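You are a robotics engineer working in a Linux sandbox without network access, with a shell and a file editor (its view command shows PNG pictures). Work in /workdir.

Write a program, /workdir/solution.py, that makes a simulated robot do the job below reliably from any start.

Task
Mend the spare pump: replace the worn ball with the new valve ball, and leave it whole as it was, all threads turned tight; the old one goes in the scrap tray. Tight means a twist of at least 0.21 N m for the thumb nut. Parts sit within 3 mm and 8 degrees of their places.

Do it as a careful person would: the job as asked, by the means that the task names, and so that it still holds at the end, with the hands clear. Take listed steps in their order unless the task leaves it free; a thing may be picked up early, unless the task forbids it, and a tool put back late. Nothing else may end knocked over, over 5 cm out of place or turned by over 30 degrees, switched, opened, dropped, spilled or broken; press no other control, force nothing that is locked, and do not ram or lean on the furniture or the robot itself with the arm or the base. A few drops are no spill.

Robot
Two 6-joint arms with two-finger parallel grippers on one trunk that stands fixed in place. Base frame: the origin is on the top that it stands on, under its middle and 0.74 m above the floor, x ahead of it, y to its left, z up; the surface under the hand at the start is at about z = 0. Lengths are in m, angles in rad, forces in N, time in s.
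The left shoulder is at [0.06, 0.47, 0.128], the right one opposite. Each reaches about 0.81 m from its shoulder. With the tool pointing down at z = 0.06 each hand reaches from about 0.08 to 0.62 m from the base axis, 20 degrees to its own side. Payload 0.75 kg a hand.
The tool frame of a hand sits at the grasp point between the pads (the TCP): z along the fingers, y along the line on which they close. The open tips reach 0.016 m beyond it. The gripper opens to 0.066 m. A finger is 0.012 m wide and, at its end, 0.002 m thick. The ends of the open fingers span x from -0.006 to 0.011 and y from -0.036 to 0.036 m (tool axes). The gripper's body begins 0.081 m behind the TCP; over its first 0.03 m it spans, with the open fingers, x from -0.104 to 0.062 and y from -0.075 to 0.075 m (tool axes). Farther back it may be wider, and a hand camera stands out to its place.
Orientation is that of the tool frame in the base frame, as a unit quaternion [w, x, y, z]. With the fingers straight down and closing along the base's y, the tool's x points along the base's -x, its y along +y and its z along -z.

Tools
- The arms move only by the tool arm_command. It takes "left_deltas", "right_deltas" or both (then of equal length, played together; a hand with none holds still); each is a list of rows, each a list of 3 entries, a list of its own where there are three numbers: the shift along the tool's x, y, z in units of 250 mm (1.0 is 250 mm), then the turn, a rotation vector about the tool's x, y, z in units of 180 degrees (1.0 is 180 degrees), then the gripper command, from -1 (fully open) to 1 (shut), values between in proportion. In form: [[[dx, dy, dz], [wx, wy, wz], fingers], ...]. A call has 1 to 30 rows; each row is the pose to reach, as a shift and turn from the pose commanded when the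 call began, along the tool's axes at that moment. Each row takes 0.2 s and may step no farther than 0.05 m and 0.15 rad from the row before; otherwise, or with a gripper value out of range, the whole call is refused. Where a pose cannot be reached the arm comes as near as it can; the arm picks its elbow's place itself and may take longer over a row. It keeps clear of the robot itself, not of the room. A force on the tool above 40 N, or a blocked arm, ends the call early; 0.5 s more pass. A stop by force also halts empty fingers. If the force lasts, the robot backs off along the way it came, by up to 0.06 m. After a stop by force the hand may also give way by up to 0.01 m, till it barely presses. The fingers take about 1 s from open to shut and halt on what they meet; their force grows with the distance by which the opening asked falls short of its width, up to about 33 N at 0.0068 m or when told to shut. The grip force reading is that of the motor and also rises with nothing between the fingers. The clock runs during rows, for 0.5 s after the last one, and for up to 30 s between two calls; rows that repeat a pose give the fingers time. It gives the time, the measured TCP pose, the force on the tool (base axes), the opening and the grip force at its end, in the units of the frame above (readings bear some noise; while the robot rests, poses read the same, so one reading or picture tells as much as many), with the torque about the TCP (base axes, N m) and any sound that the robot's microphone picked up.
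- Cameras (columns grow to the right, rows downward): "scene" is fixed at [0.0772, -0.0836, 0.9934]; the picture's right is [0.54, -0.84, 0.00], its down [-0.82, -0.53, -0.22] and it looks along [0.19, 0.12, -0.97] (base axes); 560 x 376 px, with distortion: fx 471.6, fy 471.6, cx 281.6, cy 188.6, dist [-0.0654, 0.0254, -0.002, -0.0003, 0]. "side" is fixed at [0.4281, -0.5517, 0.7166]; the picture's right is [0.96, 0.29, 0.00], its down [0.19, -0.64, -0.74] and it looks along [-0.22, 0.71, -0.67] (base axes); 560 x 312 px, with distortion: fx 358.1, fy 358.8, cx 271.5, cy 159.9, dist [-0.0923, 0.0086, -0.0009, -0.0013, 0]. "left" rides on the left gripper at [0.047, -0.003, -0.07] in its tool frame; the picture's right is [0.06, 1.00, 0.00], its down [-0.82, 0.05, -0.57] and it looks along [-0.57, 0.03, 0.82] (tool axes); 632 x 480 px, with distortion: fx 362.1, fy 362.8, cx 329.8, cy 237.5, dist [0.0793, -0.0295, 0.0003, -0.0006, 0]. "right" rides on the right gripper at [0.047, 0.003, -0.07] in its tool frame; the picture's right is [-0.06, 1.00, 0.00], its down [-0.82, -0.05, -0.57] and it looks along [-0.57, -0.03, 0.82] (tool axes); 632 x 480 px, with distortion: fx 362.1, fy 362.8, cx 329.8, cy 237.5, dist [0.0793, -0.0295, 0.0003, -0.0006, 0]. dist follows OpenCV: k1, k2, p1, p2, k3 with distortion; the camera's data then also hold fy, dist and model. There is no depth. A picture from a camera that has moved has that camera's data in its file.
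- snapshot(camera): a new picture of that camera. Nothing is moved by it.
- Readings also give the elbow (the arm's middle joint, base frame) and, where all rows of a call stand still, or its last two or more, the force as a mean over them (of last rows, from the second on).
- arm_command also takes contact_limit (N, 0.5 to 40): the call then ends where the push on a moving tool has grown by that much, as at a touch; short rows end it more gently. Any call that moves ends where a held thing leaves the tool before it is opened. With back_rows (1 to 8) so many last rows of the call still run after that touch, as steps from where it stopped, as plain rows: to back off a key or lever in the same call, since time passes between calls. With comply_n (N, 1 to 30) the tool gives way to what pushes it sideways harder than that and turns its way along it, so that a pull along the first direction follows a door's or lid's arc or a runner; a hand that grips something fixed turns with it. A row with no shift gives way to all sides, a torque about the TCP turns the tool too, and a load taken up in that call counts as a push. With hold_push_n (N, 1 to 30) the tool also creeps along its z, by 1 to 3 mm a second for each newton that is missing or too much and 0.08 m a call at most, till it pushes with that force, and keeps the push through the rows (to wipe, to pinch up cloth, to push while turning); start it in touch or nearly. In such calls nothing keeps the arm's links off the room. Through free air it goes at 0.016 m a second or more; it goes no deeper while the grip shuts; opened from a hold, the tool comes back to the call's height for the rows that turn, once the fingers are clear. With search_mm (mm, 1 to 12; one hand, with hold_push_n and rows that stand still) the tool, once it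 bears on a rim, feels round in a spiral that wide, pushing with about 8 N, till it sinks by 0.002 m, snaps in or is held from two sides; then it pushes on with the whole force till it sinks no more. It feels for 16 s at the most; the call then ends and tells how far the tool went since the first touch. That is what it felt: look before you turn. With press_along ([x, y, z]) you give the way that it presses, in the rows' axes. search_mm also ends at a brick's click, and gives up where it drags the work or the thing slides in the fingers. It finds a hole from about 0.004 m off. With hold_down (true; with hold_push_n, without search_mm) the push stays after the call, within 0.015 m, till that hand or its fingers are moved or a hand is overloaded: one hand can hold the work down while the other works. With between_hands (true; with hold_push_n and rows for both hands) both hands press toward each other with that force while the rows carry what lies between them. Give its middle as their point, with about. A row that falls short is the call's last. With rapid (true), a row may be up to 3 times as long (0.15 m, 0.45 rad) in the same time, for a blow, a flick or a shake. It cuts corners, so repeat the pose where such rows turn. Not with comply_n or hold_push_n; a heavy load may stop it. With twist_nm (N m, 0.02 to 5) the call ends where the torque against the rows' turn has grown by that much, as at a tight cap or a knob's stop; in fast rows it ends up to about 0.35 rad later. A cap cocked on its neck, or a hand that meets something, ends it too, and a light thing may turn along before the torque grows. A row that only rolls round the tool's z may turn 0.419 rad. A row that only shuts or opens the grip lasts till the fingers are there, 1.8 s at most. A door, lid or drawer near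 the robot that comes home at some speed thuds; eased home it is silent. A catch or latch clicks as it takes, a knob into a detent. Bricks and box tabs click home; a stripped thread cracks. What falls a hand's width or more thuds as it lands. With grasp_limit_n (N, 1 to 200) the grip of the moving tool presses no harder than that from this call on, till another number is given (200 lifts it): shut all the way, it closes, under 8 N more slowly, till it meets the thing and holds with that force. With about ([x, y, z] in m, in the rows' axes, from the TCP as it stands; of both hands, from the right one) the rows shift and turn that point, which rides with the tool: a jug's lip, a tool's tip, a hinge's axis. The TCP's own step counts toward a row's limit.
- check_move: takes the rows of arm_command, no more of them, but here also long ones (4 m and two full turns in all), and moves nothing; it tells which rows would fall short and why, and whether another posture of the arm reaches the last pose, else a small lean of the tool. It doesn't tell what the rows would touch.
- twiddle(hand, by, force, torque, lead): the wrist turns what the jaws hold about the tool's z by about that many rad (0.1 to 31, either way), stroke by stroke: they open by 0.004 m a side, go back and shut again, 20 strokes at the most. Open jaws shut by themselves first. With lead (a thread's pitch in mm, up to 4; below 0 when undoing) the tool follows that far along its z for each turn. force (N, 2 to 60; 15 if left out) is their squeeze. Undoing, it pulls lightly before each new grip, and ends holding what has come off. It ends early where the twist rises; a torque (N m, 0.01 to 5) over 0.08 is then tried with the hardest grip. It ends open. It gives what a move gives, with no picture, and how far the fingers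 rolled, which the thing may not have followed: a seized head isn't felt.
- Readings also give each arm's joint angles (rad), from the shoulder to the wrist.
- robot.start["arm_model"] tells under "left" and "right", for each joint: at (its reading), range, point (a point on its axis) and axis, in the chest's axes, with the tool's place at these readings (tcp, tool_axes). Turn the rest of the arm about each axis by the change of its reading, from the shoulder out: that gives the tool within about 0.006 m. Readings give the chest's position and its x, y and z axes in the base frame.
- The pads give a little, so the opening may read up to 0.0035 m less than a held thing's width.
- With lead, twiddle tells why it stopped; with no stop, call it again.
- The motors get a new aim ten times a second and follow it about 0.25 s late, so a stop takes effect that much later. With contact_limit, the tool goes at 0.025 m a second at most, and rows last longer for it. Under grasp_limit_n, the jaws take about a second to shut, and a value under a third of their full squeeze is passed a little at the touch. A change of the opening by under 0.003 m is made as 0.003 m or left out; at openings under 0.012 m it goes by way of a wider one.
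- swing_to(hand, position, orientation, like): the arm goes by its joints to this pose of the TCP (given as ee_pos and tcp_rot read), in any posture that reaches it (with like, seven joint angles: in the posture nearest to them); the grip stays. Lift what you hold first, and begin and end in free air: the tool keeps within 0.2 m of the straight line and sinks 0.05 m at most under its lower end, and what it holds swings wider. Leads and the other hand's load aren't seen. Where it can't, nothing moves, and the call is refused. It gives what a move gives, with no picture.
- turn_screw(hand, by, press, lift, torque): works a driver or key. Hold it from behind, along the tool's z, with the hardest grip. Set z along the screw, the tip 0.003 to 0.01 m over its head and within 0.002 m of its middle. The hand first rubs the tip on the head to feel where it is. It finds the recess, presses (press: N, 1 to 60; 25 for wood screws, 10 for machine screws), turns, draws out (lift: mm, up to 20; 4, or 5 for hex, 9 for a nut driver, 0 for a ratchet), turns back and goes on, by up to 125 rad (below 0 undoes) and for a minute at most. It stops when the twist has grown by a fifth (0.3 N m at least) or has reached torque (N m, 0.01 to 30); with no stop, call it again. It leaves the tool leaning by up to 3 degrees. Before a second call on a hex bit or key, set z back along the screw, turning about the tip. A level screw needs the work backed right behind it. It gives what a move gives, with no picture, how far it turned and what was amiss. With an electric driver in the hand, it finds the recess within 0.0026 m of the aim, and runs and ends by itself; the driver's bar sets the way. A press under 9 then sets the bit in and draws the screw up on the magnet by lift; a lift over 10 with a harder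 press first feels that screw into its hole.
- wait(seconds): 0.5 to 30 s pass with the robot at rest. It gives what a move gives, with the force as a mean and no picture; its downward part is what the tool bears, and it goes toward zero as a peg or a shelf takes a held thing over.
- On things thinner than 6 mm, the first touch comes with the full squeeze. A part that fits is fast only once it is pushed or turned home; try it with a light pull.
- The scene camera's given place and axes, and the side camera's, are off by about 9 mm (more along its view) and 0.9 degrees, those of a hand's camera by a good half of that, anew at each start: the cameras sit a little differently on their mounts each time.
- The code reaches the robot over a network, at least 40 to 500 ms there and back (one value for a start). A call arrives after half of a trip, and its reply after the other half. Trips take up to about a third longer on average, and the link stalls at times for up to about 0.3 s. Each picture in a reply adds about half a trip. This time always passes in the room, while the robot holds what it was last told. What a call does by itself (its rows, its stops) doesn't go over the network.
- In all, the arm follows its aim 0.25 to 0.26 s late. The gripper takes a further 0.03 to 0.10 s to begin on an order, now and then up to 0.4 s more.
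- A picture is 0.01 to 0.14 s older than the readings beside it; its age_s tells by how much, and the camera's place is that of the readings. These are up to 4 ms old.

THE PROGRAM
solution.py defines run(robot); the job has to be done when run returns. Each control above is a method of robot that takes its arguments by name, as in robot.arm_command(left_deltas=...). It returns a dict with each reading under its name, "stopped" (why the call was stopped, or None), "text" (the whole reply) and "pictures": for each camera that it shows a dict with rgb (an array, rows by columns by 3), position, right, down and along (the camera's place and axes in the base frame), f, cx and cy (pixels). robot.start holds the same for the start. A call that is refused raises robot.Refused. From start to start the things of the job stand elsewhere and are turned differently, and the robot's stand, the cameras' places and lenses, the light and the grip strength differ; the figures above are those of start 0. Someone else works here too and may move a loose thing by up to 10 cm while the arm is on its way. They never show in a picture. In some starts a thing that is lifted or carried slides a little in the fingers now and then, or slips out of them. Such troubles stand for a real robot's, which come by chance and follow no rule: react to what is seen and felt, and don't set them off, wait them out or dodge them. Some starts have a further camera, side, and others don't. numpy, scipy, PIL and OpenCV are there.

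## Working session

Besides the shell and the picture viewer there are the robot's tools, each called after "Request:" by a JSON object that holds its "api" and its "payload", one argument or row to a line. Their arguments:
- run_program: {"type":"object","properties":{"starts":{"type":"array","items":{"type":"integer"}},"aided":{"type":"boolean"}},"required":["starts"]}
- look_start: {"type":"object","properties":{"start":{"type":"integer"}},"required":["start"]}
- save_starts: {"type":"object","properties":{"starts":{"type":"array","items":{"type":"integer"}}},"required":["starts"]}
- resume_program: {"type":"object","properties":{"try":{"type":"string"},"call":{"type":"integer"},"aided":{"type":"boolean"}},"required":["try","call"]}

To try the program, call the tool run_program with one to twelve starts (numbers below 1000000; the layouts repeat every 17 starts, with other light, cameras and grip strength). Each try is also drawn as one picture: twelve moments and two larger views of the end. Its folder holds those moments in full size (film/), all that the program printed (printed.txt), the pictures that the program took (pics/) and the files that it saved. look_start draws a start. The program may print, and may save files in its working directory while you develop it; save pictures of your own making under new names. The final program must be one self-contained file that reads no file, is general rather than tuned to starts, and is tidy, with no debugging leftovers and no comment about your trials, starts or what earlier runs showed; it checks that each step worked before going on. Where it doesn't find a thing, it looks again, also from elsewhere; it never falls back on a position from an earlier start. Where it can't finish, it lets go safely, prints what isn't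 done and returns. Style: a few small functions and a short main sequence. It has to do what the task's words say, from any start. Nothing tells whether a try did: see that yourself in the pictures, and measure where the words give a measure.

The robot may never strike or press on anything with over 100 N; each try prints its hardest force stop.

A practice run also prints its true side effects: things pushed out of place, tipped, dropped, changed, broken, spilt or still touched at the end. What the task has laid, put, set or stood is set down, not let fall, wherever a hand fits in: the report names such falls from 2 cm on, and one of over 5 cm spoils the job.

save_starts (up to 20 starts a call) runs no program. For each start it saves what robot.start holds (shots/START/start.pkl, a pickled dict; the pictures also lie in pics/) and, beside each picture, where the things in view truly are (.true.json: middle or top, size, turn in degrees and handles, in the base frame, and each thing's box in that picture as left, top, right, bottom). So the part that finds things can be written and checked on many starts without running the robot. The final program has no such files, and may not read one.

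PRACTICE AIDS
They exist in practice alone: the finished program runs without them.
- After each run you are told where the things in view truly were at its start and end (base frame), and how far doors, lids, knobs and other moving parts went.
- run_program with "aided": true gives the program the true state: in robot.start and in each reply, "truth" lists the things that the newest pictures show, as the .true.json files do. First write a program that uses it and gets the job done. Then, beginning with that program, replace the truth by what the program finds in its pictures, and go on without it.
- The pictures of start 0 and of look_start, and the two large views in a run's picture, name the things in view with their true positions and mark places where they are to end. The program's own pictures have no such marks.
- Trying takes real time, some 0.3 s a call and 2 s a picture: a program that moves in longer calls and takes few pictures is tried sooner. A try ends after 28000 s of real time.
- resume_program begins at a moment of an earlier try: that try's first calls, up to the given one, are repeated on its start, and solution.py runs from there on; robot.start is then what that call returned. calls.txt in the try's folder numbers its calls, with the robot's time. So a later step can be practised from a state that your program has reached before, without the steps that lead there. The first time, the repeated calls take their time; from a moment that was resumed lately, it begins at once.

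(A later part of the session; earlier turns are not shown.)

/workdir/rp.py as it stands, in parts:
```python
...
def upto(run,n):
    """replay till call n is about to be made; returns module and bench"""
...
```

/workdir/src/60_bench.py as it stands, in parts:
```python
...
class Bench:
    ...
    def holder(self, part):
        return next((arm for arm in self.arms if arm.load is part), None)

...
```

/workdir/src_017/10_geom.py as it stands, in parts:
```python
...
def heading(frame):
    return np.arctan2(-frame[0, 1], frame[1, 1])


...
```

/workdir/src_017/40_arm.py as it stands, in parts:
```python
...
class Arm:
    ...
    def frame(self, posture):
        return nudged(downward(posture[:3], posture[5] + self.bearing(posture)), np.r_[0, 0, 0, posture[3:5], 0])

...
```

```bash
cd /workdir && cat src/60_bench.py src/70_find.py
```

```text
# ---------------------------------------------------------------- what the robot knows of the bench

LEANS = np.radians([0, 12, -12, 24, -24, 36, -36])
PAD, SLACK, PINCH = 9 * MM, 14 * MM, 10 * MM
DEAR, BLOCKED = 30, 220


class Part:
    """A loose part: place is where it belongs on the pump, frame where it is, unless it is lost.

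    It is gripped waist above its origin, where it is girth across. Lifted by entry from its place, it is clear
    of its neighbours. tilts are the angles at which it can come to rest.
    """

    def __init__(self, name, shape, colour, y, z, waist, girth, entry, tilts=(), weight=0.0):
        self.name, self.shape, self.colour, self.weight = name, shape, colour, weight
        self.waist, self.girth, self.entry = waist * MM, girth * MM, entry * MM
        self.place, self.tilts = pose((0, y, z)), np.radians(tilts)
        self.middle = UP * np.vstack([solid.corners for solid in shape])[:, 2].mean()
        self.frame, self.fitted, self.lost = self.place, True, shape is BALL

    @property
    def on_edge(self):
        return self.shape is MANIFOLD and self.frame[2, 2] < 0.5

    @property
    def width(self):
        return PLATE if self.on_edge else self.girth

    def solids(self):
        return placed(self.shape, self.frame)

    def bottom(self, frame):
        return min(apply(frame, solid.corners)[:, 2].min() for solid in self.shape)

    def yaws(self, frame):
        """The turns about the upright that leave the part at this pose looking the same."""
        return np.radians(np.arange(-180, 180, 15 if self.shape is not MANIFOLD and abs(frame[2, 2]) > 0.97 else 180))

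    def grasps(self):
        """Tool poses that have the part between the pads and clear what it rests on, each with a cost."""
        waist, points = apply(self.frame, UP * self.waist), hand_points(self.width + SLACK)
        floor = self.bottom(self.frame)
        for yaw, lean in itertools.product(self.yaws(self.frame), LEANS):
            tool = backed(downward(waist, heading(self.frame) + yaw) @ pose(turn=(0, lean, 0)), PAD)
            tool = raised(tool, max(0, floor + 2.5 * MM - apply(tool, points)[:, 2].min()))
            if self.shape is BALL:
                yield tool, 6 * abs(lean)
            elif not (lean and self.fitted):
                yield tool, 30 * angle(-tool[:3, 2], self.frame[:3, 2])

    def edge_grasps(self):
        """The same for the upper edge of the manifold's plate."""
        side = np.sign(self.frame[2, 0])
        edge = self.frame @ pose((side * 0.024, 0, PLATE / 2), (0, -side * np.pi / 2, 0))
        for roll, lean in itertools.product((np.pi / 2, -np.pi / 2), LEANS):
            yield edge @ pose(turn=UP * roll) @ pose(turn=(0, lean, 0)), 30 * abs(lean)

    def placings(self, frame, hold):
        """Tool poses that stand the part, held like that, at a pose or as near to upright as can be, with costs."""
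        floor, most = self.bottom(frame), np.radians(52) if self.shape is MANIFOLD else LEANS.max()
        for yaw, lean in itertools.product(self.yaws(frame), LEANS if self.shape is BALL else [0]):
            tool = frame @ pose(turn=UP * yaw) @ pose(turn=(0, lean, 0)) @ inv(hold)
            excess = unit(lean_of(tool)) * max(0, size(lean_of(tool)) - most)
            tool = nudged(tool @ hold, np.r_[0, 0, 0, -excess]) @ inv(hold)
            cost = 6 * abs(lean) + abs(yaw) * (15 if self.shape is MANIFOLD else 4 * (self.shape is CAGE))
            yield raised(tool, floor - self.bottom(tool @ hold)), cost


class Bench:
    """The arms, the pump with its parts and the things round it."""

    def __init__(self, robot):
        self.robot = robot
        self.arms = [Arm(robot, side) for side in ("left", "right")]
        self.nuts = [Part(name, NUT, "brass", y, DECK + PLATE, 17, 27, 15, (68, 90, 180))
                     for name, y in (("left nut", STUD_Y), ("right nut", -STUD_Y))]
        self.cages = [Part(name, CAGE, "white", y, DECK + COLLAR, 20, 34, 23, (90, 180))
                      for name, y in (("cage", -SEAT_Y), ("other cage", SEAT_Y))]
        self.manifold = Part("manifold", MANIFOLD, "slate", 0, DECK, 57, 30, 38, (27, -27, 95, -95), weight=5)
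        self.worn_ball = Part("worn ball", BALL, "wood", -SEAT_Y, DECK + 20 * MM, 2, 22, 3)
        self.new_ball = Part("new ball", BALL, "green", -SEAT_Y, DECK + 20 * MM, 0, 22, 3)
        self.new_ball.fitted = False
        self.parts = [*self.nuts, *self.cages, self.manifold, self.worn_ball, self.new_ball]
        self.pump = self.tray = self.rest = self.leaflet = self.room = self.headroom = None
        self.scene_error = np.zeros(3)
        self.attempt, self.chosen, self.failed = 0, np.eye(4), []

    def assembly(self, but=None):
        """The pump as it stands now."""
        if self.pump is None:
            return []
        return sum((part.solids() for part in self.parts if part.fitted and not part.lost and part is not but),
                   placed(BODY, self.pump))

    def obstacles(self, but=None):
        things = [(WALLS, self.pump), (LEAFLET, self.leaflet), (TRAY, self.tray), (REST, self.rest)]
        things += [(part.shape, part.frame) for part in self.parts
                   if not (part.fitted or part.lost or part is but or self.holder(part))]
        return sum((placed(*thing) for thing in things if thing[1] is not None), ROBOT + self.assembly(but))

    def holder(self, part):
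        return next((arm for arm in self.arms if arm.load is part), None)

    def clearances(self, arm, tools):
        """The room that a hand and its load have at each of some poses."""
        load = placed(arm.load.shape, arm.hold) if arm.load else []
        points = np.vstack([hand_points(WIDE), *(solid.corners for solid in load)])
        points = np.array([apply(tool, points) for tool in tools])
        return np.min([solid.distances(points) for solid in self.obstacles()], (0, 2))

    def travel(self, arm, goal):
        """Take a hand to a pose, by a detour where the straight way is narrower than its ends."""
        out, up, over = arm.route(goal)
        room = self.clearances(arm, [up, *arm.path(up, [over])])
        detour = np.array([0.17, 0.2 * arm.sign, max(up[2, 3], over[2, 3])])
        narrow = bool(room.min() < min(0.04, room[0], room[-1]) - 0.015)
        if narrow: say('DROP detour', room.min())  #D
        arm.move(out, up, *[downward(detour, arm.bearing(detour))] * narrow, over, goal)

    def make_way(self, arm=None):
        """Take the arms home, all but one."""
        for other in self.arms:
            if other is not arm:
                if size(gap(other.tool, other.home)[:3]) > 0.05:
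                    self.travel(other, other.home)
                other.steady()

    def visit(self, arm, goal):
        self.make_way(arm)
        self.travel(arm, goal)

    def overview(self, camera="scene"):
        """A picture from a fixed camera, with the arms out of the way."""
        self.make_way()
        picture = Picture(self.robot.snapshot(camera=camera)["pictures"][camera])
        picture.frame = nudged(picture.frame, -self.scene_error * (camera == "scene"))
        return picture

    def stand_pump(self, frame):
        self.pump = pose(frame[:3, 3] * (1, 1, 0), UP * heading(frame))
        for part in self.parts:
            part.frame = self.pump @ part.place

    def sight(self, arm, picture, leeway=(0.008, 0.05)):
        """Learn from the hand's picture of the pump where the tool truly is."""
        seen, _ = locate(picture.without(arm.load.solids() if arm.load else []),
                         placed(self.assembly(), inv(arm.tool)), inv(arm.mount), np.repeat(leeway, 3))
        if seen is None:
            raise Mishap(f"the {arm.side} hand's camera does not make out the pump")
        arm.tool = arm.tool @ inv(arm.mount @ seen)
        picture.frame = arm.tool @ arm.mount
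        arm.mind_load()
        say('err', arm.side, g6(arm.error.ravel()))  #D

    def ways(self, part, options, arms):
        """For (tool pose, cost) options, the (cost, arm, tool pose) within reach.

        Lack of room adds to the cost, and so does likeness to a pose that has failed.
        """
        ways = [(cost, arm, tool) for tool, cost in options for arm in arms
                if arm.reaches(tool) and arm.reaches(backed(tool, 0.04))]
        if not ways:
            raise Mishap(f"no hand reaches the place for the {part.name}")
        hand = hand_points(part.width + SLACK)
        points = np.array([[apply(backed(tool, back), hand) for _, _, tool in ways] for back in (0, 0.06)])
        room, entrance = np.min([solid.distances(points) for solid in self.obstacles(part)], 0)
        extras = np.sum(np.exp(-room / (7 * MM)) + 10 * (room < MM), 1) + BLOCKED * (entrance.min(1) < 3 * MM)
        extras += 45 * np.exp(-room[:, hand[:, 2] < -0.05].min(1).clip(-4 * MM) / (5 * MM))
        return [(cost + extra + arm.strain(backed(tool, part.entry + 0.03))
                 + sum(12 * np.exp(-size(gap(tool, other) * np.repeat((20, 5), 3))) for other in self.failed), arm, tool)
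                for (cost, arm, tool), extra in zip(ways, extras)]

    def prices(self, part, frame):
        """What it costs each arm to put a part at a pose, more than it costs the better one."""
        ways = self.ways(part, part.placings(frame, inv(downward(UP * (part.waist + PAD)))), self.arms)
        costs = {arm: min([way[0] for way in ways if way[1] is arm], default=np.inf) for arm in self.arms}
        return {arm: min(cost - min(costs.values()), DEAR) for arm, cost in costs.items()}

    def choose(self, part, options, prices):
        """The best arm and tool pose among the options; prices tells which arms may serve, and at what cost."""
        cost, arm, tool = min(self.ways(part, options, prices), key=lambda way: way[0] + prices[way[1]])
        self.chosen = tool
        if cost > BLOCKED:
            raise Mishap(f"there is no room for a hand round the {part.name}")
        say('plan', part.name, arm.side, round(cost, 1), np.degrees(arm.posture(tool)[3:]).round())  #D
        return arm, tool

    def favour(self, *arms):
        return {arm: 0 if arm in arms else DEAR for arm in self.arms}


# ---------------------------------------------------------------- finding things

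def views(bench):
    """Pictures of the table, from the fixed cameras and then from the hands."""
    for camera in ("scene", "side"):
        if camera in bench.robot.start["pictures"]:
            yield bench.overview(camera)
    for arm, y in itertools.product(bench.arms, (0.25, 0.1)):
        bench.visit(arm, downward((0.19, y * arm.sign, 0.29)))
        yield arm.look()


def look_round(bench, finder, name):
    for picture in views(bench):
        frame = finder(picture)
        if frame is not None:
            return frame
    raise Mishap(f"the {name} is nowhere to be seen")


def take_stock(bench):
    """Note where the things round the pump are and how much room the bare table has; returns the picture."""
    picture = bench.overview()
    bench.leaflet = find_leaflet(picture)
    picture = picture.without(placed(LEAFLET, bench.leaflet) + bench.assembly(), 1)
    bench.tray = find_tray(picture)
    bench.rest = find_slab(picture, coloured(picture, "wood"), 0.02, 0.075, 0.01)
    ball = bench.new_ball
    if ball.lost and not bench.holder(ball):
        for place in patches(picture, ball.colour, BALL_RADIUS, 1.5, 10)[:1]:
            ball.frame, ball.lost = pose(place), False
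    tall = [solid for solid in bench.obstacles() if solid.corners[:, 2].min() < 0.08 < solid.corners[:, 2].max()]
    bench.headroom = np.min([solid.distances(GRID + UP * 0.08) for solid in tall], 0)
    bench.room = np.minimum(bare_table(picture.without(bench.obstacles(), 0)), size(GRID - ball.frame[:3, 3]) - 0.045)
    return picture


def find(bench, ball):
    """Set up the cameras and find the pump, the things round it and the new ball."""
    bench.make_way()
    for arm in bench.arms:
        arm.calibrate()
    seen = look_round(bench, find_pump, "pump")
    bench.stand_pump(seen)
    arm = bench.arms[bench.attempt % 2]
    bench.visit(arm, bench.pump @ downward((0, arm.sign * STUD_Y, CRUISE)))
    bench.sight(arm, arm.look(), (0.02, 0.06))
    bench.stand_pump(nudged(bench.pump, -arm.error_at(arm.read)[:3]))
    arm.error[0, :2] = 0
    bench.scene_error += gap(bench.pump, seen)[:3]
    take_stock(bench)
    if ball.lost:
        hover(bench, ball)


def leeway_of(part, shift, tilt):
    return [shift] * 3 + ([1e-4] * 3 if part.shape is BALL else [tilt, tilt, 0.1 if part.shape is MANIFOLD else 1e-4])


def merit(part, frame, share):
    """How well a part fits at a pose, from the share of its edges that were found; less if it dips into the table."""
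    return share + 10 * min(0, part.bottom(frame))


def measure(picture, part, frame, shift, tilt):
    """A part's pose from a picture (or None), sought round the given one, and its merit."""
    seen, share = locate(picture, part.shape, inv(picture.frame) @ frame, leeway_of(part, shift, tilt))
    return (None, 0.0) if seen is None else (picture.frame @ seen, merit(part, picture.frame @ seen, share))


def traces(bench, picture, part):
    """Poses, on the table or on the pump's deck, at which a picture shows something of a part's colour and size."""
    for level in (0, DECK + 0.004, DECK + 0.018):
        if part.shape is MANIFOLD:
            frames = [find_slab(picture, coloured(picture, part.colour), 0.027, half, level + height)
                      for half, height in ((0.128, PLATE), (0.078, 0.035))]
        else:
            frames = [pose(place * (1, 1, 0)) for place in patches(picture, part.colour, level + 0.018, 1.2, 20)[:8]]
        for frame in frames:
            if frame is not None and (not level or np.all(np.abs((inv(bench.pump) @ frame)[:2, 3]) < (0.04, 0.14))):
                yield raised(frame, level)


def resting_poses(part, spot):
    """The ways in which a part may lie at a spot; the long manifold is taken to point about as it did."""
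    if part.shape is MANIFOLD:
        slides, yaws = (0, 0.04, -0.04), [np.pi * (spot[:3, 1] @ part.frame[:3, 1] < 0)]
    else:
        slides, yaws = [0], np.radians(np.arange(0, 360, 30))
    for tilt, slide in itertools.product((0, *part.tilts), slides):
        for yaw in yaws if abs(np.cos(tilt)) < 0.99 else yaws[:1]:
            frame = pose((0, slide, 0), UP * yaw) @ pose(turn=(0, tilt, 0)) @ pose(-part.middle)
            yield spot @ raised(frame, -part.bottom(frame))


def footing(part, frame):
    """The spot on which a part rests at a pose."""
    return pose((*apply(frame, part.middle)[:2], part.bottom(frame)), UP * heading(frame))


def plausible(bench, picture, part, frame):
    """Whether a part can be at a pose, and the picture has its colour there."""
    middle = apply(frame, part.middle)
    room = min(solid.distances(middle) for solid in placed(BODY, bench.pump))
    return room > -5 * MM and middle[0] > GRID[0, 0, 0] and looks(picture, placed(part.shape, frame), part.colour)


def recognise(bench, picture, part, hints):
    """The pose at which a picture shows a part, however it lies; or None. hints are spots worth a try."""
    twins = [other for other in bench.parts if other is not part and not other.lost and other.shape is part.shape]
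    drawings = [] if part.shape is MANIFOLD else placed(LEAFLET, bench.leaflet)
    picture = picture.without(sum((twin.solids() for twin in twins), drawings))
    maps, best = edge_maps(picture), (0.5, None)

    def edges(eye):
        return outline(part.shape, eye)

    spots = *hints, *traces(bench, picture, part)
    for frame in itertools.chain([part.frame], *(resting_poses(part, spot) for spot in spots)):
        distance = size(gap(picture.frame, frame)[:3])
        reach = int(70 if part.shape is MANIFOLD else min(70, 8 / distance))
        for guess in shifted_guesses(picture, maps, edges, inv(picture.frame) @ frame, reach, int(distance < 0.52)):
            seen, share = fit_edges(picture, edges, guess, leeway_of(part, 0.005, 0.14), (reach // 5, 5, 3, 2, 2))
            DEBUG(picture, part.shape, seen, share, None)  #D
            share *= picture.clear(picture.pixels(apply(seen, edges(inv(seen)[:3, 3])[0]))).mean() ** 0.3
            score = merit(part, picture.frame @ seen, share)
            if share > 0.62 and score > best[0] and plausible(bench, picture, part, picture.frame @ seen):
                best = score, picture.frame @ seen
    say('recognised', part.name, best[0])  #D
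    return best[1]


def lookout(bench, place):
    """An arm and a tool pose from which its camera sees a place, or None."""
    arms = sorted(bench.arms, key=lambda arm: size(arm.shoulder - place))
    for back, roll, arm in itertools.product((0.04, 0.12), (0, 0.8, -0.8, 1.6, -1.6, 2.4, -2.4), arms):
        tool = downward(place * (1, 1, 0) + UP * CRUISE, arm.bearing(place) + roll) @ pose((back, 0, 0))
        if arm.reaches(tool) and bench.clearances(arm, [tool])[0] > 0.03:
            return arm, tool
    return None


def whereabouts(bench, part):
    """Poses at which a part may be: the last known one, then whatever a search in widening circles turns up."""
    last = part.frame[:3, 3]
    if not part.lost:
        yield part.frame
    hints = traces(bench, take_stock(bench).without(bench.obstacles(), 0), part)
    sweep = map(pose, GRID[24:120:26, 20::25].reshape(-1, 3))
    hints, sweep = (sorted(spots, key=lambda spot: size(spot[:3, 3] - last)) for spots in (hints, sweep))
    on_pump = [raised(footing(part, bench.pump @ part.place), part.entry * share) for share in (0, 0.5, 0.9)]
    for arm, tool in filter(None, (lookout(bench, spot[:3, 3]) for spot in (pose(last), *hints[:2], *sweep))):
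        arm.opening = WIDE
        bench.visit(arm, tool)
        frame = recognise(bench, arm.look(), part, hints[:2] + on_pump)
        cmp('found', bench, part, frame)  #D
        if frame is not None:
            yield frame


def gauge(picture, part, frame):
    """The pose of a part at rest, sought round the given one and, if it is loose, end for end as well; or None."""
    standing = frame[2, 2] > 0.99 and frame[2, 3] < 0.03
    leeway = (0.003, 0.015) if part.fitted else (0.01, 0.025 if standing else 0.12)
    frame, score = measure(picture, part, frame, *leeway)
    if frame is None or part.fitted or np.pi not in part.tilts:
        return frame
    other, rival = measure(picture, part, frame @ pose(2 * part.middle, (0, np.pi, 0)), *leeway)
    say('flip', round(score, 2), round(rival, 2))  #D
    return other if rival > score + 0.06 else frame


def spot(bench, arm, part, tolerance=0.015):
    """Look at a part and note where it is; returns the picture if that is about where it was thought to be."""
    picture, expected = arm.look(), part.frame
    if part.fitted:
        bench.sight(arm, picture)
    frame = None if part.lost else gauge(picture, part, expected)
    if frame is None:
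        part.fitted, part.lost = False, True
        frame = recognise(bench, picture, part, [footing(part, expected)])
        frame = None if frame is None else gauge(picture, part, frame)
    cmp('spot', bench, part, frame)  #D
    if frame is None:
        return None
    part.frame, part.lost = frame, False
    return picture if size(gap(expected, frame)[:3]) < tolerance and expected[:3, 2] @ frame[:3, 2] > 0.9 else None


def hover(bench, part, prices=None):
    """Find a part and bring an open hand over it; returns the arm, its grasp in the part's frame and a picture."""
    for frame in whereabouts(bench, part):
        part.frame = frame
        for _ in range(3):
            grasps = part.edge_grasps() if part.on_edge else part.grasps()
            arm, tool = bench.choose(part, grasps, prices or bench.favour())
            grasp = inv(part.frame) @ tool
            arm.opening = part.width + SLACK
            bench.visit(arm, backed(tool, 0.06))
            picture = spot(bench, arm, part)
            if picture:
                return arm, grasp, picture
            if part.lost:
                break
    raise Trouble(f"the {part.name} is nowhere to be seen")


def check_hold(arm):
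    """See how the load sits in the fingers, and mark it as lost if that does not show; returns the picture."""
    part, picture = arm.load, arm.look()
    between = copy.copy(picture)
    between.blind = picture.blind * (part.shape is MANIFOLD)
    for swing in (0, 0.3, -0.3, 0.7, -0.7):
        guess = arm.tool @ pose(UP * PAD, (0, swing, 0)) @ pose(-UP * PAD) @ arm.hold
        frame, _ = measure(between, part, guess, 0.003, 0.06)
        part.lost = frame is None
        if not part.lost:
            say('hold', g6(gap(arm.hold, inv(arm.tool) @ frame)), (inv(arm.tool) @ frame)[:3, 2:].T.ravel())  #D
            part.frame, arm.hold = frame, inv(arm.tool) @ frame
            break
    if part.shape is BALL:
        arm.hold[:3, :3] = downward(UP)[:3, :3]
    return picture


def single_out(bench, ball):
    """Look down into both cages and note which of them holds the ball that is not green."""
    redness = []
    for cage in reversed(bench.cages):
        picture = hover(bench, cage)[2]
        inside = picture.mask(cage.solids()[1:2]) & picture.mask(placed(BALL, raised(cage.frame, 12 * MM)))
        redness.append(np.median(picture.hue[inside > 0, 0]))
    say('redness', redness)  #D
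    if not abs(redness[0] - redness[1]) > 0.25:
        raise Mishap("the worn ball cannot be told from the sound one")
    if redness[0] > redness[1]:
        for part in (*bench.cages, ball, bench.new_ball):
            part.place[1, 3] *= -1
    for part in (*bench.cages, ball):
        part.frame, part.fitted, part.lost = bench.pump @ part.place, True, False


def red_round(picture, frame, margin):
    """Whether what shows within so many pixels of a ball at this pose is the tray's red."""
    ball = placed(BALL, frame)
    picture = picture.without(ball)
    ring = (picture.mask(ball, margin) > 0) & (picture.blind == 0)
    say('red', ring.sum(), coloured(picture, "red")[ring].mean())  #D
    return ring.any() and coloured(picture, "red")[ring].mean() > 0.7
```

```bash
cd /workdir && cat src/30_vision.py; cat mk.sh; cat dev/rec.py; cat dev/drop2.py; cat ed.py sm.sh lg.sh; cat rp.py
```

```text
# ---------------------------------------------------------------- pictures

BORDER = 35


class Picture:
    """A picture with its lens; frame is the camera's pose and blind marks the pixels to ignore.

    hue holds the log ratios of red to green and of green to blue, less those of the table (the cast).
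    """

    def __init__(self, data, cast=None):
        self.rgb = np.asarray(data["rgb"], np.float32)[..., :3]
        self.lens = np.array([[data["f"], 0, data["cx"]], [0, data.get("fy", data["f"]), data["cy"]], [0, 0, 1]])
        self.dist = np.array(data.get("dist", np.zeros(5)), float)
        self.frame = pose(data["position"], Rotation.from_matrix(
            np.array([data["right"], data["down"], data["along"]]).T).as_rotvec())
        self.blind = np.zeros(self.rgb.shape[:2], np.uint8)
        self.tone = np.log(cv2.GaussianBlur(self.rgb, (0, 0), 0.7) + max(30, 0.6 * np.median(self.rgb)))
        hue = -np.diff(np.log(cv2.GaussianBlur(self.rgb, (0, 0), 0.8) + 4))
        self.cast = np.median(hue[self.rgb[..., 1] >= np.median(self.rgb[..., 1])], 0) if cast is None else cast
        glare = self.rgb[..., :1] > 243
        self.hue = (hue - self.cast) * np.where(glare, np.float32(1.8), np.float32(1))

    def pixels(self, points):
        """Where points given in the camera's frame show."""
        x, y = np.moveaxis((points[..., :2] / np.maximum(points[..., 2:], 1e-3)).clip(-1.3, 1.3), -1, 0)
        k1, k2, p1, p2, k3 = self.dist
        r = x * x + y * y
        bulge = 1 + r * (k1 + r * (k2 + r * k3))
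        bent = np.stack([x * bulge + 2 * p1 * x * y + p2 * (r + 2 * x * x),
                         y * bulge + 2 * p2 * x * y + p1 * (r + 2 * y * y)], -1)
        return bent * np.diag(self.lens)[:2] + self.lens[:2, 2]

    def shows_at(self, points):
        """Where points given in the base frame show."""
        return self.pixels(apply(inv(self.frame), points))

    def rays(self, pixels):
        flat = cv2.undistortPoints(np.reshape(pixels, (-1, 1, 2)).astype(float), self.lens, self.dist)[:, 0]
        return unit(np.c_[flat, np.ones(len(flat))]) @ self.frame[:3, :3].T

    def on_level(self, pixels, height):
        """The points at a given height that pixels show."""
        rays = self.rays(pixels)
        return self.frame[:3, 3] + rays * (height - self.frame[2, 3]) / np.minimum(rays[:, 2:], -0.01)

    def clear(self, pixels):
        """Which pixels lie in the picture and are not to be ignored."""
        inner = pixels.clip(3, np.array(self.blind.shape[::-1]) - 4)
        column, row = np.moveaxis(np.round(inner).astype(int), -1, 0)
        return np.all(inner == pixels, -1) & (self.blind[row, column] == 0)

    def mask(self, shape, margin=0):
        """The pixels that a shape given in the base frame covers."""
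        mask = np.zeros_like(self.blind)
        for solid in shape:
            cover(mask, self, apply(inv(self.frame), solid.corners))
        return cv2.dilate(mask, np.ones((2 * margin + 1,) * 2))

    def without(self, shape, margin=4):
        """The same picture with a shape's pixels ignored as well."""
        other = copy.copy(self)
        other.blind = self.blind | self.mask(shape, margin)
        return other

    def edges_across(self, pixels, normals, reach):
        """Offsets along the normals at which edges lie, and their strengths from 0 to 1."""
        steps = np.arange(-reach - 2, reach + 2.1)
        line = pixels[:, None] + steps[:, None] * normals[:, None]
        aside = (normals[:, ::-1] * (1, -1))[:, None]
        tone = np.mean([sample(self.tone, line + k * aside) for k in (-1.5, 0, 1.5)], 0)
        slope = contrast(tone[:, 2:] - tone[:, :-2])
        before, here, after = slope[:, :-2], slope[:, 1:-1], slope[:, 2:]
        offsets = steps[2:-2] + ((after - before) / np.maximum(4 * here - 2 * before - 2 * after, 1e-9)).clip(-1, 1)
        return offsets, np.where((here >= before) & (here > after), edginess(here), 0)


def sample(image, pixels):
    return cv2.remap(image, pixels.astype(np.float32), None, cv2.INTER_LINEAR, borderMode=cv2.BORDER_REPLICATE)


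def contrast(change):
    """The size of a change of tone; hue counts for more than brightness."""
    grey = change.mean(-1)
    return np.sqrt(grey ** 2 + 2 * np.sum((change - grey[..., None]) ** 2, -1))


def edginess(slope):
    excess = np.maximum(slope - 0.012, 0)
    return excess / (excess + 0.04)


def traced(picture, points, along, seen):
    """For edge points of a thing at the pose seen (camera frame): those in view, their pixels and normals."""
    pixels = picture.pixels(apply(seen, points))
    run = picture.pixels(apply(seen, points + along * 1e-4)) - pixels
    keep = picture.clear(pixels)
    return points[keep], pixels[keep], unit(run[keep])[:, ::-1] * (1, -1)


def fit_edges(picture, edges, seen, leeway, reaches=(10, 6, 3, 2), prior=None):
    """Move a thing's pose in the camera frame till its edges lie on the picture's.

    edges(eye) gives its edge points; leeway is how far it may be from the prior along and about its own axes.
    Returns the pose and the share of the edge points that found an edge.
    """
    prior = seen if prior is None else prior
    stiffness = np.diag(np.array(leeway, float) ** -2)
    share = 0.0
    for reach in reaches:
        points, pixels, normals = traced(picture, *edges(inv(seen)[:3, 3]), seen)
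        if len(points) < 12:
            return seen, 0.0
        offsets, strengths = picture.edges_across(pixels, normals, reach)

        def shifts(frame):
            return np.sum((picture.pixels(apply(frame, points)) - pixels) * normals, 1)

        slopes = np.array([shifts(seen @ pose(d[:3], d[3:])) for d in np.eye(6) * 1e-5]).T / 1e-5
        for spread in np.array([0.6, 0.45, 0.35, 0.3]) * reach:
            misses = offsets - shifts(seen)[:, None]
            votes = strengths / (1 + (misses / spread) ** 2 / 2) ** 2
            best = np.arange(len(votes)), (votes * strengths).argmax(1)
            weighted = slopes.T * votes[best] / (2 * spread) ** 2
            change = np.linalg.solve(weighted @ slopes + stiffness,
                                     weighted @ misses[best] + stiffness @ gap(np.eye(4), inv(seen) @ prior))
            seen = seen @ pose(change[:3], change[3:])
        share = np.mean((strengths[best] > 0.15) & (np.abs(misses[best]) < 1.2))
    return seen, share


def edge_maps(picture):
    """Half-size maps of the picture's edges, one for each of twelve directions."""
    down, right = np.gradient(cv2.pyrDown(picture.tone), axis=(0, 1))
    maps = []
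    for slant in np.arange(12) * np.pi / 12:
        across = contrast(right * np.cos(slant) + down * np.sin(slant))
        along = contrast(down * np.cos(slant) - right * np.sin(slant))
        found = edginess(2 * (across - 2 * along)) * (picture.blind[::2, ::2] == 0)
        maps.append(np.pad(cv2.GaussianBlur(cv2.dilate(found, np.ones((3, 3))), (0, 0), 1), BORDER))
    return maps


def shifted_guesses(picture, maps, edges, seen, reach, count):
    """The poses, shifted across the view by up to reach pixels, at which a thing's edges meet most edges."""
    points, pixels, normals = traced(picture, *edges(inv(seen)[:3, 3]), seen)
    if len(points) < 12:
        return []
    span = reach // 2
    score = np.zeros((2 * span + 1,) * 2)
    bins = np.round(np.arctan2(normals[:, 1], normals[:, 0]) * 12 / np.pi).astype(int) % 12
    for (u, v), k in zip(np.round(pixels / 2).astype(int) + BORDER, bins):
        score += maps[k][v - span:v + span + 1, u - span:u + span + 1]
    peaks = np.argwhere(score == cv2.dilate(score, np.ones((7, 7))))
    peaks = peaks[np.argsort(-score[tuple(peaks.T)])[:count]]
    scale = 2 * np.median(apply(seen, points)[:, 2]) / picture.lens[0, 0]
    return [pose(((u - span) * scale, (v - span) * scale, 0)) @ seen for v, u in peaks]


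def finger_edges(opening):
    """Points on the three straight lines of each finger's outline, in the tool frame."""
    lines = [((8.2, 3.2, 14.1), (16.0, 18.4, -23.4), 25), ((5.8, 0, 16.5), (-0.9, 0, 16.6), 12),
             ((-2.9, 0.2, 14.6), (-15.4, 3.5, -21.4), 30)]
    points = np.vstack([np.linspace(a, b, count) for a, b, count in lines]) * MM + (0, opening / 2, 0)
    along = np.vstack([[unit(np.subtract(b, a))] * count for a, b, count in lines])
    return np.vstack([points, points * (1, -1, 1)]), np.vstack([along, along * (1, -1, 1)])


def finger_mask(picture, mount, opening):
    """The pixels that the fingers cover, with a margin."""
    tip = [(7.7, 0, 16.6), (7.7, 2.2, 16.6), (-2.2, 0, 16.6), (-2.2, 2.2, 16.6)]
    middle = [(17, 4, -28), (17, 20.5, -28), (-18, 4, -28), (-18, 20.5, -28)]
    root = [(21, 5, -42), (21, 34, -42), (-30, 5, -68), (10, 40, -68), (10, 5, -68)]
    mask = np.zeros_like(picture.blind)
    for corners in (tip + middle, middle + root):
        for side in (1, -1):
            points = (np.array(corners) * MM + (0, opening / 2, 0)) * (1, side, 1)
            cover(mask, picture, apply(inv(mount), points))
    return cv2.dilate(mask, np.ones((9, 9)))


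def cover(mask, picture, corners):
    """Mark the pixels of the convex body with these corners (camera frame)."""
    if len(corners) < 12:
        corners = np.linspace(corners[:, None], corners[None], 30).reshape(-1, 3)
    corners = corners[corners[:, 2] > 0.75 * np.abs(corners[:, :2]).max(1)]
    if len(corners):
        cv2.fillConvexPoly(mask, cv2.convexHull(np.round(picture.pixels(corners)).astype(np.int32)), 255)


def camera_mount(picture, nominal, opening):
    """The camera's pose on the hand, from the outline of the dark open fingers, and how well it fits."""
    grey = picture.rgb.mean(2)
    dark = np.percentile(grey, 20)
    tone = picture.tone
    picture.tone = np.dstack([cv2.GaussianBlur(grey, (0, 0), 0.7).clip(1.7 * dark) / np.median(grey)] * 3)

    def edges(_):
        return finger_edges(opening)

    maps = edge_maps(picture)
    fits = [fit_edges(picture, edges, guess, [0.01] * 3 + [0.006] * 3, (20, 12, 6, 3, 2), inv(nominal))
            for depth in (-0.008, 0, 0.008)
            for guess in shifted_guesses(picture, maps, edges, pose((0, 0, depth)) @ inv(nominal), 50, 2)]
    picture.tone = tone
    seen, share = max(fits, key=lambda fit: fit[1])
    return inv(seen), share


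def locate(picture, shape, seen, leeway, enough=0.7, reaches=(14, 10, 6, 4, 3, 2)):
    """A shape's pose in the camera frame (or None), sought in widening circles round the expected one, and its fit."""
    def edges(eye):
        return outline(shape, eye)

    def rounds():
        yield [seen]
        maps, pivot = edge_maps(picture), pose(apply(inv(seen), (0, 0, 0.1)))
        yield shifted_guesses(picture, maps, edges, seen, 70, 3)
        for turn in np.vstack([np.diag(leeway[3:]), -np.diag(leeway[3:])])[[2, 5, 0, 3, 1, 4]]:
            if size(turn) > 0.03:
                yield shifted_guesses(picture, maps, edges, seen @ pivot @ pose(turn=1.4 * turn) @ inv(pivot), 70, 2)

    best = None, 0.0
    for guesses in rounds():
        fits = [fit_edges(picture, edges, guess, leeway, reaches, seen) for guess in guesses]
        best = max([best, *fits], key=lambda fit: fit[1])
        DEBUG(picture, shape, *best, None)  #D
        if best[1] >= enough:
            break
    return best if best[1] >= 0.56 else (None, 0.0)


HUES = {"table": (0, 0), "carton": (0.16, 0.22), "wood": (0.31, 0.3), "brass": (0.17, 0.5),
        "green": (-0.7, 0.52), "red": (1.0, 0.02), "blue": (-0.6, -0.3)}
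TINTS = {"slate": (0.01, -0.09), "white": (0.055, 0.015)}


def coloured(picture, colour):
    """The pixels that are slate grey, white, or nearer to the named hue than to any other."""
    grey = picture.rgb.mean(2)
    if colour == "slate":
        marked = (picture.hue[..., 1] < -0.04) & (picture.hue[..., 0] > -0.15) & (grey > 0.45 * np.median(grey))
    elif colour == "white":
        marked = cv2.GaussianBlur(grey, (0, 0), 1) > 1.08 * cv2.medianBlur(np.uint8(grey), 75)
    else:
        nearest = np.argmin([size(picture.hue - np.float32(hue)) for hue in HUES.values()], 0)
        marked = nearest == list(HUES).index(colour)
    return marked & (picture.blind == 0)


def looks(picture, shape, colour):
    """Whether most of what shows of a shape given in the base frame has a colour, glare aside."""
    inside = (picture.mask(shape) > picture.blind) & (picture.rgb.min(2) < 228)
    hue = (HUES | TINTS)[colour]
    return inside.any() and size(np.median(picture.hue[inside], 0) - hue) < 0.015 + 0.45 * size(hue)


def patches(picture, colour, height, least, most):
    """The middles of the patches of a colour that lie at a height and whose area is in a range (cm2), largest first."""
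    found = []
    for contour in cv2.findContours(coloured(picture, colour).astype(np.uint8), cv2.RETR_LIST, 1)[0]:
        rim = np.concatenate([contour + corner for corner in itertools.product((-0.5, 0.5), repeat=2)])
        points = picture.on_level(rim, height)[:, :2].astype(np.float32)
        area = cv2.contourArea(cv2.convexHull(points)) * 1e4
        if least < area < most and cv2.contourArea(contour, oriented=True) <= 0:
            found.append((area, cv2.minAreaRect(points)[0]))
    return [np.array([*middle, height]) for _, middle in sorted(found, reverse=True)]
#!/bin/bash
# mk.sh main.py [rec path] [calls]
( cat src/[0-8]*.py $1; if [ -n "$2" ]; then echo "REPLAY=('/workdir/runs/$2/rec.pkl',$3)"; else echo "REPLAY=()"; fi; cat dev/rec.py ) > solution.py
python3 -m py_compile solution.py; date


import pickle, os, time, traceback, zlib
np.set_printoptions(precision=4, suppress=True, linewidth=200)
def v(x,n=1): return ','.join(f'{a:.{n}f}' for a in x)
def g6(d): return f"{v(d[:3]*1000)} {v(np.degrees(d[3:]))}"
class Rec:
    def __init__(s, robot, replay=None, upto=0):
        s.robot=robot; s.Refused=getattr(robot,'Refused',KeyError); s.n=0; s.t=0; s.old=[]; s.upto=upto
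        if replay:
            f=open(replay,'rb')
            while True:
                try: s.old.append(pickle.load(f))
                except EOFError: break
        s.start=s.old[0] if s.old else robot.start
        s.f=open('rec.pkl' if robot else os.devnull,'wb'); pickle.dump(s.start,s.f); s.truth=s.start.get('truth')
    def __getattr__(s,name):
        def call(**kw):
            s.n+=1
            if s.n<=s.upto:
                n0,kw0,r=s.old[s.n]
                assert n0==name,(s.n,n0,name)
            else:
                try: r=getattr(s.robot,name)(**kw)
                except s.Refused as e:
                    s.n-=1; print('REFUSED',name,e); raise
            pickle.dump((name,kw,r),s.f); s.f.flush()
            s.t=r.get('time',s.t)
            if 'truth' in r: s.truth=r['truth']
            if name!='snapshot':
                extra=[l for l in r['text'].split('\n') if not l.startswith(('left_','right_','chest','time','left joints','right joints','truth'))]
                if extra and s.n>s.upto*bool(s.robot): say(name,extra)
            return r
        return call
def say(*a):
    print(f'#{REC.n} {REC.t}',*a,file=LOGF,flush=True)
_run=run
def run(robot):
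    global REC,LOGF
    LOGF=open('log.txt','w') if robot else None
    REC=Rec(robot,*REPLAY); t=time.time()
    try: _run(REC)
    except Exception: say(traceback.format_exc()); print(traceback.format_exc().split("\n")[-2])
    print('wall',round(time.time()-t),'cpu',round(time.process_time()), time.strftime('%X'))

def DEBUG(picture,shape,found,share,information): say('fit',len(shape),round(float(share),2))
def st(a,tag=''): say(tag,a.side[0],f'z{a.tool[2,3]*1000:.1f}','lag',v(gap(a.aim,a.read)[:3]*1000,0),'f',v(a.force,0),'tq',a.torque[2],'w',round(a.width*1000,1))
def tr(*names): say([(t['name'],t['centre'],t['yaw'],t['tilt']) for t in REC.truth or [] if 'centre' in t and any(n in t['name'] for n in names)])
def cmp(tag,bench,part,frame):
    if frame is None: return say(tag,part.name,'NOT SEEN')
    rel=inv(bench.pump)@frame; txt=f"{(rel[:3,3]*1000).round(1)} tilt {np.degrees(rel[:2,2]).round(1)} yaw {np.degrees(heading(rel)):.1f}"
    if REC.truth:
        c=[t for t in REC.start['truth'] if t['name']=='manifold'][0]['centre']; c=np.array([c[0],c[1],0])
        T=[(np.array(t['centre'])-c,t['tilt']) for t in REC.truth if 'centre' in t and part.name.split()[-1]==t['name'].split()[-1]]
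        if T: t=min(T,key=lambda t:size(t[0]-rel[:3,3])); txt+=f" true {(t[0]*1000).round()} {t[1]}"
    say(tag,part.name,txt)

DROP = dict(rng=np.random.default_rng(), left=None, n=0)
_send, _carry = Arm.send, carry
def carry(bench, arm, frame, height):
    DROP['left'] = None
    if arm.load is bench.manifold and arm.holds_straight() and DROP['n'] < 4 and arm.load.frame[2, 3] < .04:
        DROP['left'] = int(DROP['rng'].integers(5, 11)); DROP['n'] += 1
    return _carry(bench, arm, frame, height)
def send(self, changes, **options):
    if self.load and DROP['left'] is not None and not options:
        if DROP['left'] < len(changes):
            j = max(0, DROP['left']); DROP['left'] = None
            ch = (list(changes) + [changes[-1]] * 3)[:j + 3]
            rows = [[list(c[:3] / 0.25), list(c[3:] / np.pi), 1 - 2 * (self.opening if k < j - 1 else self.load.width + .005) / WIDE] for k, c in enumerate(ch)]
            self.note(self.robot.arm_command(**{self.side + "_deltas": rows}))
            say('DROP', self.load.name, (self.aim @ pose(ch[j][:3]) @ self.hold)[:3, 3].round(3))
            self.aim = self.aim @ pose(ch[-1][:3], ch[-1][3:])
            return _send(self, [np.zeros(6)])
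        DROP['left'] -= len(changes)
    _send(self, changes, **options)
Arm.send = send
def run(robot):
    bench = Bench(robot)
    try:
        for step in [(find, bench.new_ball), *((take_off, nut) for nut in bench.nuts), (take_off, bench.manifold), *((put_on, p) for p in (*bench.cages, bench.manifold))]:
            persist(bench, *step)
        print('done')
    except Trouble as t: print(t)
    clear_hands(bench)
import glob
def rep(a,b,n=1):
    hits=[f for f in glob.glob('/workdir/src/*.py') if a in open(f).read()]
    assert len(hits)==1,(hits,a); s=open(hits[0]).read(); assert s.count(a)==n,(s.count(a),a); open(hits[0],'w').write(s.replace(a,b))
def fn(name,new):
    """replace a whole def (by name) with new text"""
    import ast
    hits=[]
    for f in glob.glob('/workdir/src/*.py'):
        for node in ast.walk(ast.parse(open(f).read())):
            if isinstance(node,(ast.FunctionDef,ast.ClassDef)) and node.name==name: hits.append((f,node))
    assert len(hits)==1,(name,hits); f,node=hits[0]; L=open(f).read().split('\n')
    L[node.lineno-1:node.end_lineno]=new.strip('\n').split('\n'); open(f,'w').write('\n'.join(L))
#!/bin/bash
# summary of runs (at most 9 lines each)
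for r in "$@"; do python3 - $r <<'P'
import re,sys,numpy as np
L=open(sys.argv[1]+'/log.txt').read().split('\n'); fits=[];stuck=[];tight=[];mf=(0,'');out=[];miss=0
for l in L:
    w=l.split()
    if len(w)<3: continue
    t=re.sub(r'\s+',' ',w[0]+' '+' '.join(w[2:])).replace('[ ','[')
    m=re.search(r' f (-?\d+),(-?\d+),(-?\d+)',l)
    if m: mf=max(mf,(round(np.linalg.norm(list(map(int,m.groups())))),t[:110]))
    if w[2]=='fit': fits.append((w[0],int(w[3]),float(w[4])))
    elif w[2]=='hold':
        d=np.array(w[3].split(','),float); a=np.array(w[4].split(','),float)
        if np.linalg.norm(d)>4.5 or np.linalg.norm(a)>4: out.append(t.split('[')[0])
    elif w[2]=='found' and 'NOT' in l: miss+=1
    elif w[2] in('MISHAP','found','Traceback','DROP'): out.append(t[:110])
    elif w[2]=='stuck': stuck.append(w[0]+w[3])
    elif w[2]=='tight':
        x=np.array(re.findall(r'-?\d\.\d*',l.split('tight')[1]),float); tight.append(float(x.max()))
    elif w[2]=='red' and not float(w[4])>.9: out.append(t)
    elif w[2] in('arm_command','swing_to'):
        x=[a for a in eval(l[l.index('['):]) if not re.search('torque grew|so far|since the first touch|it sank|left the tool',a)]
        x=[a for a in x if 'leant' in a or not a.endswith(' N')]
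        if x: out.append((w[0]+' '+'; '.join(x))[:130])
best={}
for n,k,s in fits: best[n,k]=max(best.get((n,k),0),s)
print('==',sys.argv[1][5:],'low',*[f'{n}/{k}:{s}' for (n,k),s in best.items() if s<.66][:6],'F',mf[0],'tight',*tight,'stuck',*stuck,'misses',miss)
for o in out[:9]: print('  ',o)
P
done
#!/bin/bash
# lg.sh run from to [exclude-regex]
awk -v a=$2 -v b=$3 '{n=substr($1,2)+0; if(n>=a&&n<=b){$2="";print}}' runs/$1/log.txt | grep -vE "N.\]$|${4:-zzzz}" | sed 's/  */ /g; s/\[ /[/g' | cut -c1-${5:-330}
"""rp.py run [from-call] : replay a run offline with solution.py; collects fits"""
import sys,pickle,numpy as np,importlib.util,os,io,contextlib
from dv import load,draw,mont,cv2
def replay(run,src='solution.py',quiet=True):
    spec=importlib.util.spec_from_file_location('S',src); S=importlib.util.module_from_spec(spec); spec.loader.exec_module(S)
    S.REPLAY=(f'/workdir/runs/{run}/rec.pkl',10**6); S.fits=[]
    S.DEBUG=lambda p,sh,f,s,i: S.fits.append((S.REC.n,p,sh,f,s))
    with contextlib.redirect_stdout(io.StringIO()) as out: S.run(None)
    S.out=out.getvalue(); return S
def show(fits,cols=3,scale=1,crop=None):
    ims=[]
    for n,p,sh,f,s in fits:
        im=draw(p,[(sh,f)] if f is not None else [],scale,True)
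        if crop: im=im[int(crop[1]*scale):int(crop[3]*scale),int(crop[0]*scale):int(crop[2]*scale)].copy()
        cv2.putText(im,f'{n} {s:.2f}',(5,25),0,.8,(0,255,255),2); ims.append(im)
    mont(ims,cols)
def prepare(run,src=None):
    """module ready to replay a (stress) run"""
    import re
    spec=importlib.util.spec_from_file_location('S',src or f'runs/{run}/solution.py'); S=importlib.util.module_from_spec(spec); spec.loader.exec_module(S)
    S.REPLAY=(f'/workdir/runs/{run}/rec.pkl',10**6); S.DEBUG=lambda *a:None
    L=open(f'runs/{run}/log.txt').read(); drops={int(n) for n in re.findall(r'#(\d+) \S+ DROP (?!detour)',L)}
    if hasattr(S,'_send'):
        def send(self,changes,**o):
            if S.REC.n+1 in drops:
                rows=list(S.REC.old[S.REC.n+1][1].values())[0]; self.note(self.robot.arm_command())
                self.aim=self.aim@S.pose(np.array(rows[-1][0])*.25,np.array(rows[-1][1])*np.pi)
                return S._send(self,[np.zeros(6)])
            S._send(self,changes,**o)
        S.Arm.send=send
    return S
class Halt(BaseException): pass
def upto(run,n):
    """replay till call n is about to be made; returns module and bench"""
    S=prepare(run); B=[]; init=S.Bench.__init__
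    def i2(s,r): init(s,r); B.append(s)
    S.Bench.__init__=i2; ga=S.Rec.__getattr__
    def g2(s,name):
        if s.n+1>=n: raise Halt
        return ga(s,name)
    S.Rec.__getattr__=g2
    with contextlib.redirect_stdout(io.StringIO()), contextlib.suppress(Halt): S.run(None)
    return S,B[0]
```

```bash
cd /workdir && cat > t38.py <<'E'
import sys,pickle,numpy as np
from rp import *
for run,n in (('025_start156',291),('025_start159',238)):
    S,b=upto(run,n)
    arm=b.holder(b.manifold); part=b.manifold
    print(run,arm.side,b.pump[:3,3],np.degrees(S.heading(b.pump)),'hold',arm.hold.round(3), 'frame',part.frame.round(2))
    d={k:v for k,v in b.__dict__.items() if k in('pump','tray','rest','leaflet','room','headroom')}
    d['parts']=[(p.frame,p.fitted,p.lost,p.place) for p in b.parts]; d['arms']=[(a.error,a.read,a.hold,a.load is not None) for a in b.arms]
    pickle.dump(d,open(f'cache/st_{run}.pkl','wb'))
E
OMP_NUM_THREADS=1 timeout 550 python3 t38.py
```

```text
025_start156 right [ 0.2929 -0.0377 -0.    ] 1.123680912859601 hold [[ 0.    -1.    -0.002 -0.   ]
 [-0.012  0.002 -1.     0.005]
 [ 1.     0.    -0.012  0.025]
 [ 0.     0.     0.     1.   ]] frame [[-0.09  0.14  0.99  0.46]
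 [ 0.02  0.99 -0.13 -0.24]
 [-1.    0.01 -0.09  0.03]
 [ 0.    0.    0.    1.  ]]
025_start159 left [0.2347 0.0207 0.    ] 0.6790086178830577 hold [[-0.002  1.    -0.001 -0.001]
 [-0.001 -0.001 -1.     0.005]
 [-1.    -0.002  0.001  0.025]
 [ 0.     0.     0.     1.   ]] frame [[-0.08  0.11 -0.99  0.15]
 [ 0.    0.99  0.11  0.09]
 [ 1.    0.   -0.08  0.02]
 [ 0.    0.    0.    1.  ]]
```

```bash
cd /workdir && for s in 158 167 168; do echo == $s; grep -E "MISHAP|found|DROP" runs/025_start$s/log.txt | cut -c1-160 | tail -22; done; cat mock.py | head -60
```

```text
== 158
#254 462.5 found manifold NOT SEEN
#256 470.0 found manifold NOT SEEN
#259 479.3 found manifold NOT SEEN
#262 488.6 found manifold NOT SEEN
#265 499.1 found manifold NOT SEEN
#269 514.8 found manifold NOT SEEN
#273 527.4 found manifold NOT SEEN
#276 536.3 found manifold NOT SEEN
#279 544.0 found manifold NOT SEEN
#283 556.1 found manifold NOT SEEN
#286 565.9 found manifold NOT SEEN
#289 572.7 found manifold NOT SEEN
#292 579.3 found manifold NOT SEEN
#296 590.2 found manifold NOT SEEN
#300 603.7 found manifold NOT SEEN
#303 612.8 found manifold NOT SEEN
#306 620.2 found manifold NOT SEEN
#309 627.6 found manifold NOT SEEN
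#312 634.0 found manifold NOT SEEN
#314 641.5 found manifold NOT SEEN
#316 649.2 found manifold NOT SEEN
#318 654.0 found manifold NOT SEEN
== 167
#210 314.3 DROP detour 0.007004526748625024
#211 317.8 DROP manifold [ 0.172 -0.204  0.187]
#212 318.8 MISHAP the manifold slipped out of the fingers
#216 328.6 found manifold [ -83.4 -167.1   -0.3] tilt [ 0.1 -0. ] yaw 48.8 true [ -85. -167.   34.] 0
#228 350.9 DROP manifold [ 0.13  -0.162  0.186]
#229 351.9 MISHAP the manifold slipped out of the fingers
#233 361.9 found manifold [ -86.3 -147.8   -0.4] tilt [0.3 0.1] yaw 52.9 true [ -88. -147.   34.] 0
#245 387.0 DROP manifold [ 0.158 -0.099  0.186]
#246 387.9 MISHAP the manifold slipped out of the fingers
#250 398.8 found manifold NOT SEEN
#252 405.9 found manifold NOT SEEN
#254 412.5 found manifold NOT SEEN
#256 421.1 found manifold NOT SEEN
#258 428.7 found manifold NOT SEEN
#260 437.0 found manifold NOT SEEN
#262 442.9 found manifold NOT SEEN
#265 453.3 found manifold NOT SEEN
#269 468.3 found manifold [-192.  -300.6   26.1] tilt [-15.9  54.8] yaw -73.8 true [-202. -267.   24.] 96
#282 492.7 MISHAP the right arm does not reach [ 0.12 -0.17  0.23]
#282 492.7 MISHAP the right arm does not reach [ 0.2  -0.19  0.25]
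#282 492.7 MISHAP the right arm does not reach [ 0.2  -0.19  0.25]
#282 492.7 MISHAP the right arm does not reach [ 0.2  -0.19  0.25]
== 168
#197 286.1 DROP manifold [0.287 0.338 0.186]
#198 287.2 MISHAP the manifold slipped out of the fingers
#202 296.4 found manifold [152.4 329.2   0.3] tilt [-0.   0.1] yaw -73.6 true [156. 329.  34.] 0
#215 321.9 DROP manifold [0.229 0.208 0.185]
#216 322.9 MISHAP the manifold slipped out of the fingers
#220 332.8 found manifold NOT SEEN
#222 341.7 found manifold [120.8 242.8  15.6] tilt [5.3 4.2] yaw -69.7 true [130. 245.  50.] 7
#234 365.0 DROP manifold [0.262 0.253 0.186]
#235 366.0 MISHAP the manifold slipped out of the fingers
#239 374.9 found manifold [120.3 243.6  17.7] tilt [5.  6.8] yaw -70.0 true [127. 247.  51.] 8
#251 399.3 DROP manifold [0.202 0.14  0.186]
#252 400.3 MISHAP the manifold slipped out of the fingers
#256 410.7 found manifold [117.4 195.1   4. ] tilt [0.6 0.7] yaw -31.3 true [120. 192.  37.] 1
#275 445.9 MISHAP the left hand's camera does not make out the pump
#281 459.1 MISHAP the left hand's camera does not make out the pump
#286 467.2 MISHAP the left hand's camera does not make out the pump
#291 475.4 MISHAP the left hand's camera does not make out the pump
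import sys,pickle,numpy as np
import solution as S
from dv import load,snaps
class Fake:
    Refused=KeyError
    def __init__(s,run):
        R=load(run); s.start=dict(R[0]); s.P={c:snaps(R,c)[0][1] for c in ('scene','left','right')}; s.r={k:v for k,v in s.start.items() if k not in('pictures','truth')}; s.r['text']=''
        s.T={h:S.pose(s.r[h+'_ee_pos'],S.Rotation.from_quat(np.roll(s.r[h+'_tcp_rot'],-1)).as_rotvec()) for h in('left','right')}
    def rep(s,h):
        s.r[h+'_ee_pos']=s.T[h][:3,3]; s.r[h+'_tcp_rot']=np.roll(S.Rotation.from_matrix(s.T[h][:3,:3]).as_quat(),1); return dict(s.r)
    def snapshot(s,camera): return dict(pictures={camera:s.P[camera]})
    def swing_to(s,hand,position,orientation,like):
        s.T[hand]=S.pose(position,S.Rotation.from_quat(np.roll(orientation,-1)).as_rotvec()); return s.rep(hand)
    def arm_command(s,left_deltas=None,right_deltas=None,**kw):
        h='left' if left_deltas else 'right'; rows=left_deltas or right_deltas; d,w,g=rows[-1]; assert len(rows)<=30 and -1<=g<=1
        s.r['time']=round(s.r['time']+.7+.2*len(rows),1); s.r['stopped']='twist' if 'twist_nm' in kw else None; s.r[h+'_ft_torque']=[0,0,.4]
        s.T[h]=s.T[h]@S.pose(np.array(d)*.25,np.array(w)*np.pi); o=(1-g)*.033; s.r[h+'_gripper_width']=o+(.007 if o<.03 else 0); return s.rep(h)
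loc=S.locate
S.locate=lambda p,sh,seen,*a: loc(p,sh,seen,*a) if p.rgb.shape[1]!=632 else (seen,.9)
def lower(s,goal):
    s.move(S.raised(goal,.025*(goal[2,3]<.07))); return True
S.Arm.lower=lower
def single_out(b,ball):
    for part in (*b.cages,ball): part.frame,part.fitted,part.lost=b.pump@part.place,True,False
S.single_out=single_out
S.red_round=lambda *a: True
tg=S.tighten
def tighten(arm,nut): nut.frame[2,3]=nut.place[2,3]; return tg(arm,nut)
S.tighten=tighten
S.pickle=type('P',(),dict(dump=staticmethod(lambda *a:0)))
import os,tempfile; os.chdir(tempfile.mkdtemp())
for n in sys.argv[1:]:
    print(n,end=' '); S.run(Fake(n if 'start' in n else f'007_start{n}')); sys.stdout.flush(); os.system("grep -E 'plan .* (left|right) [0-9]{2}|MISH' log.txt | cut -d' ' -f3- | awk '!s[$0]++' | sed 's/plan //; s/np.float..//g; s/array//; s/  */ /g' | tr '\n' ';'; grep -A30 Traceback log.txt; echo")
```

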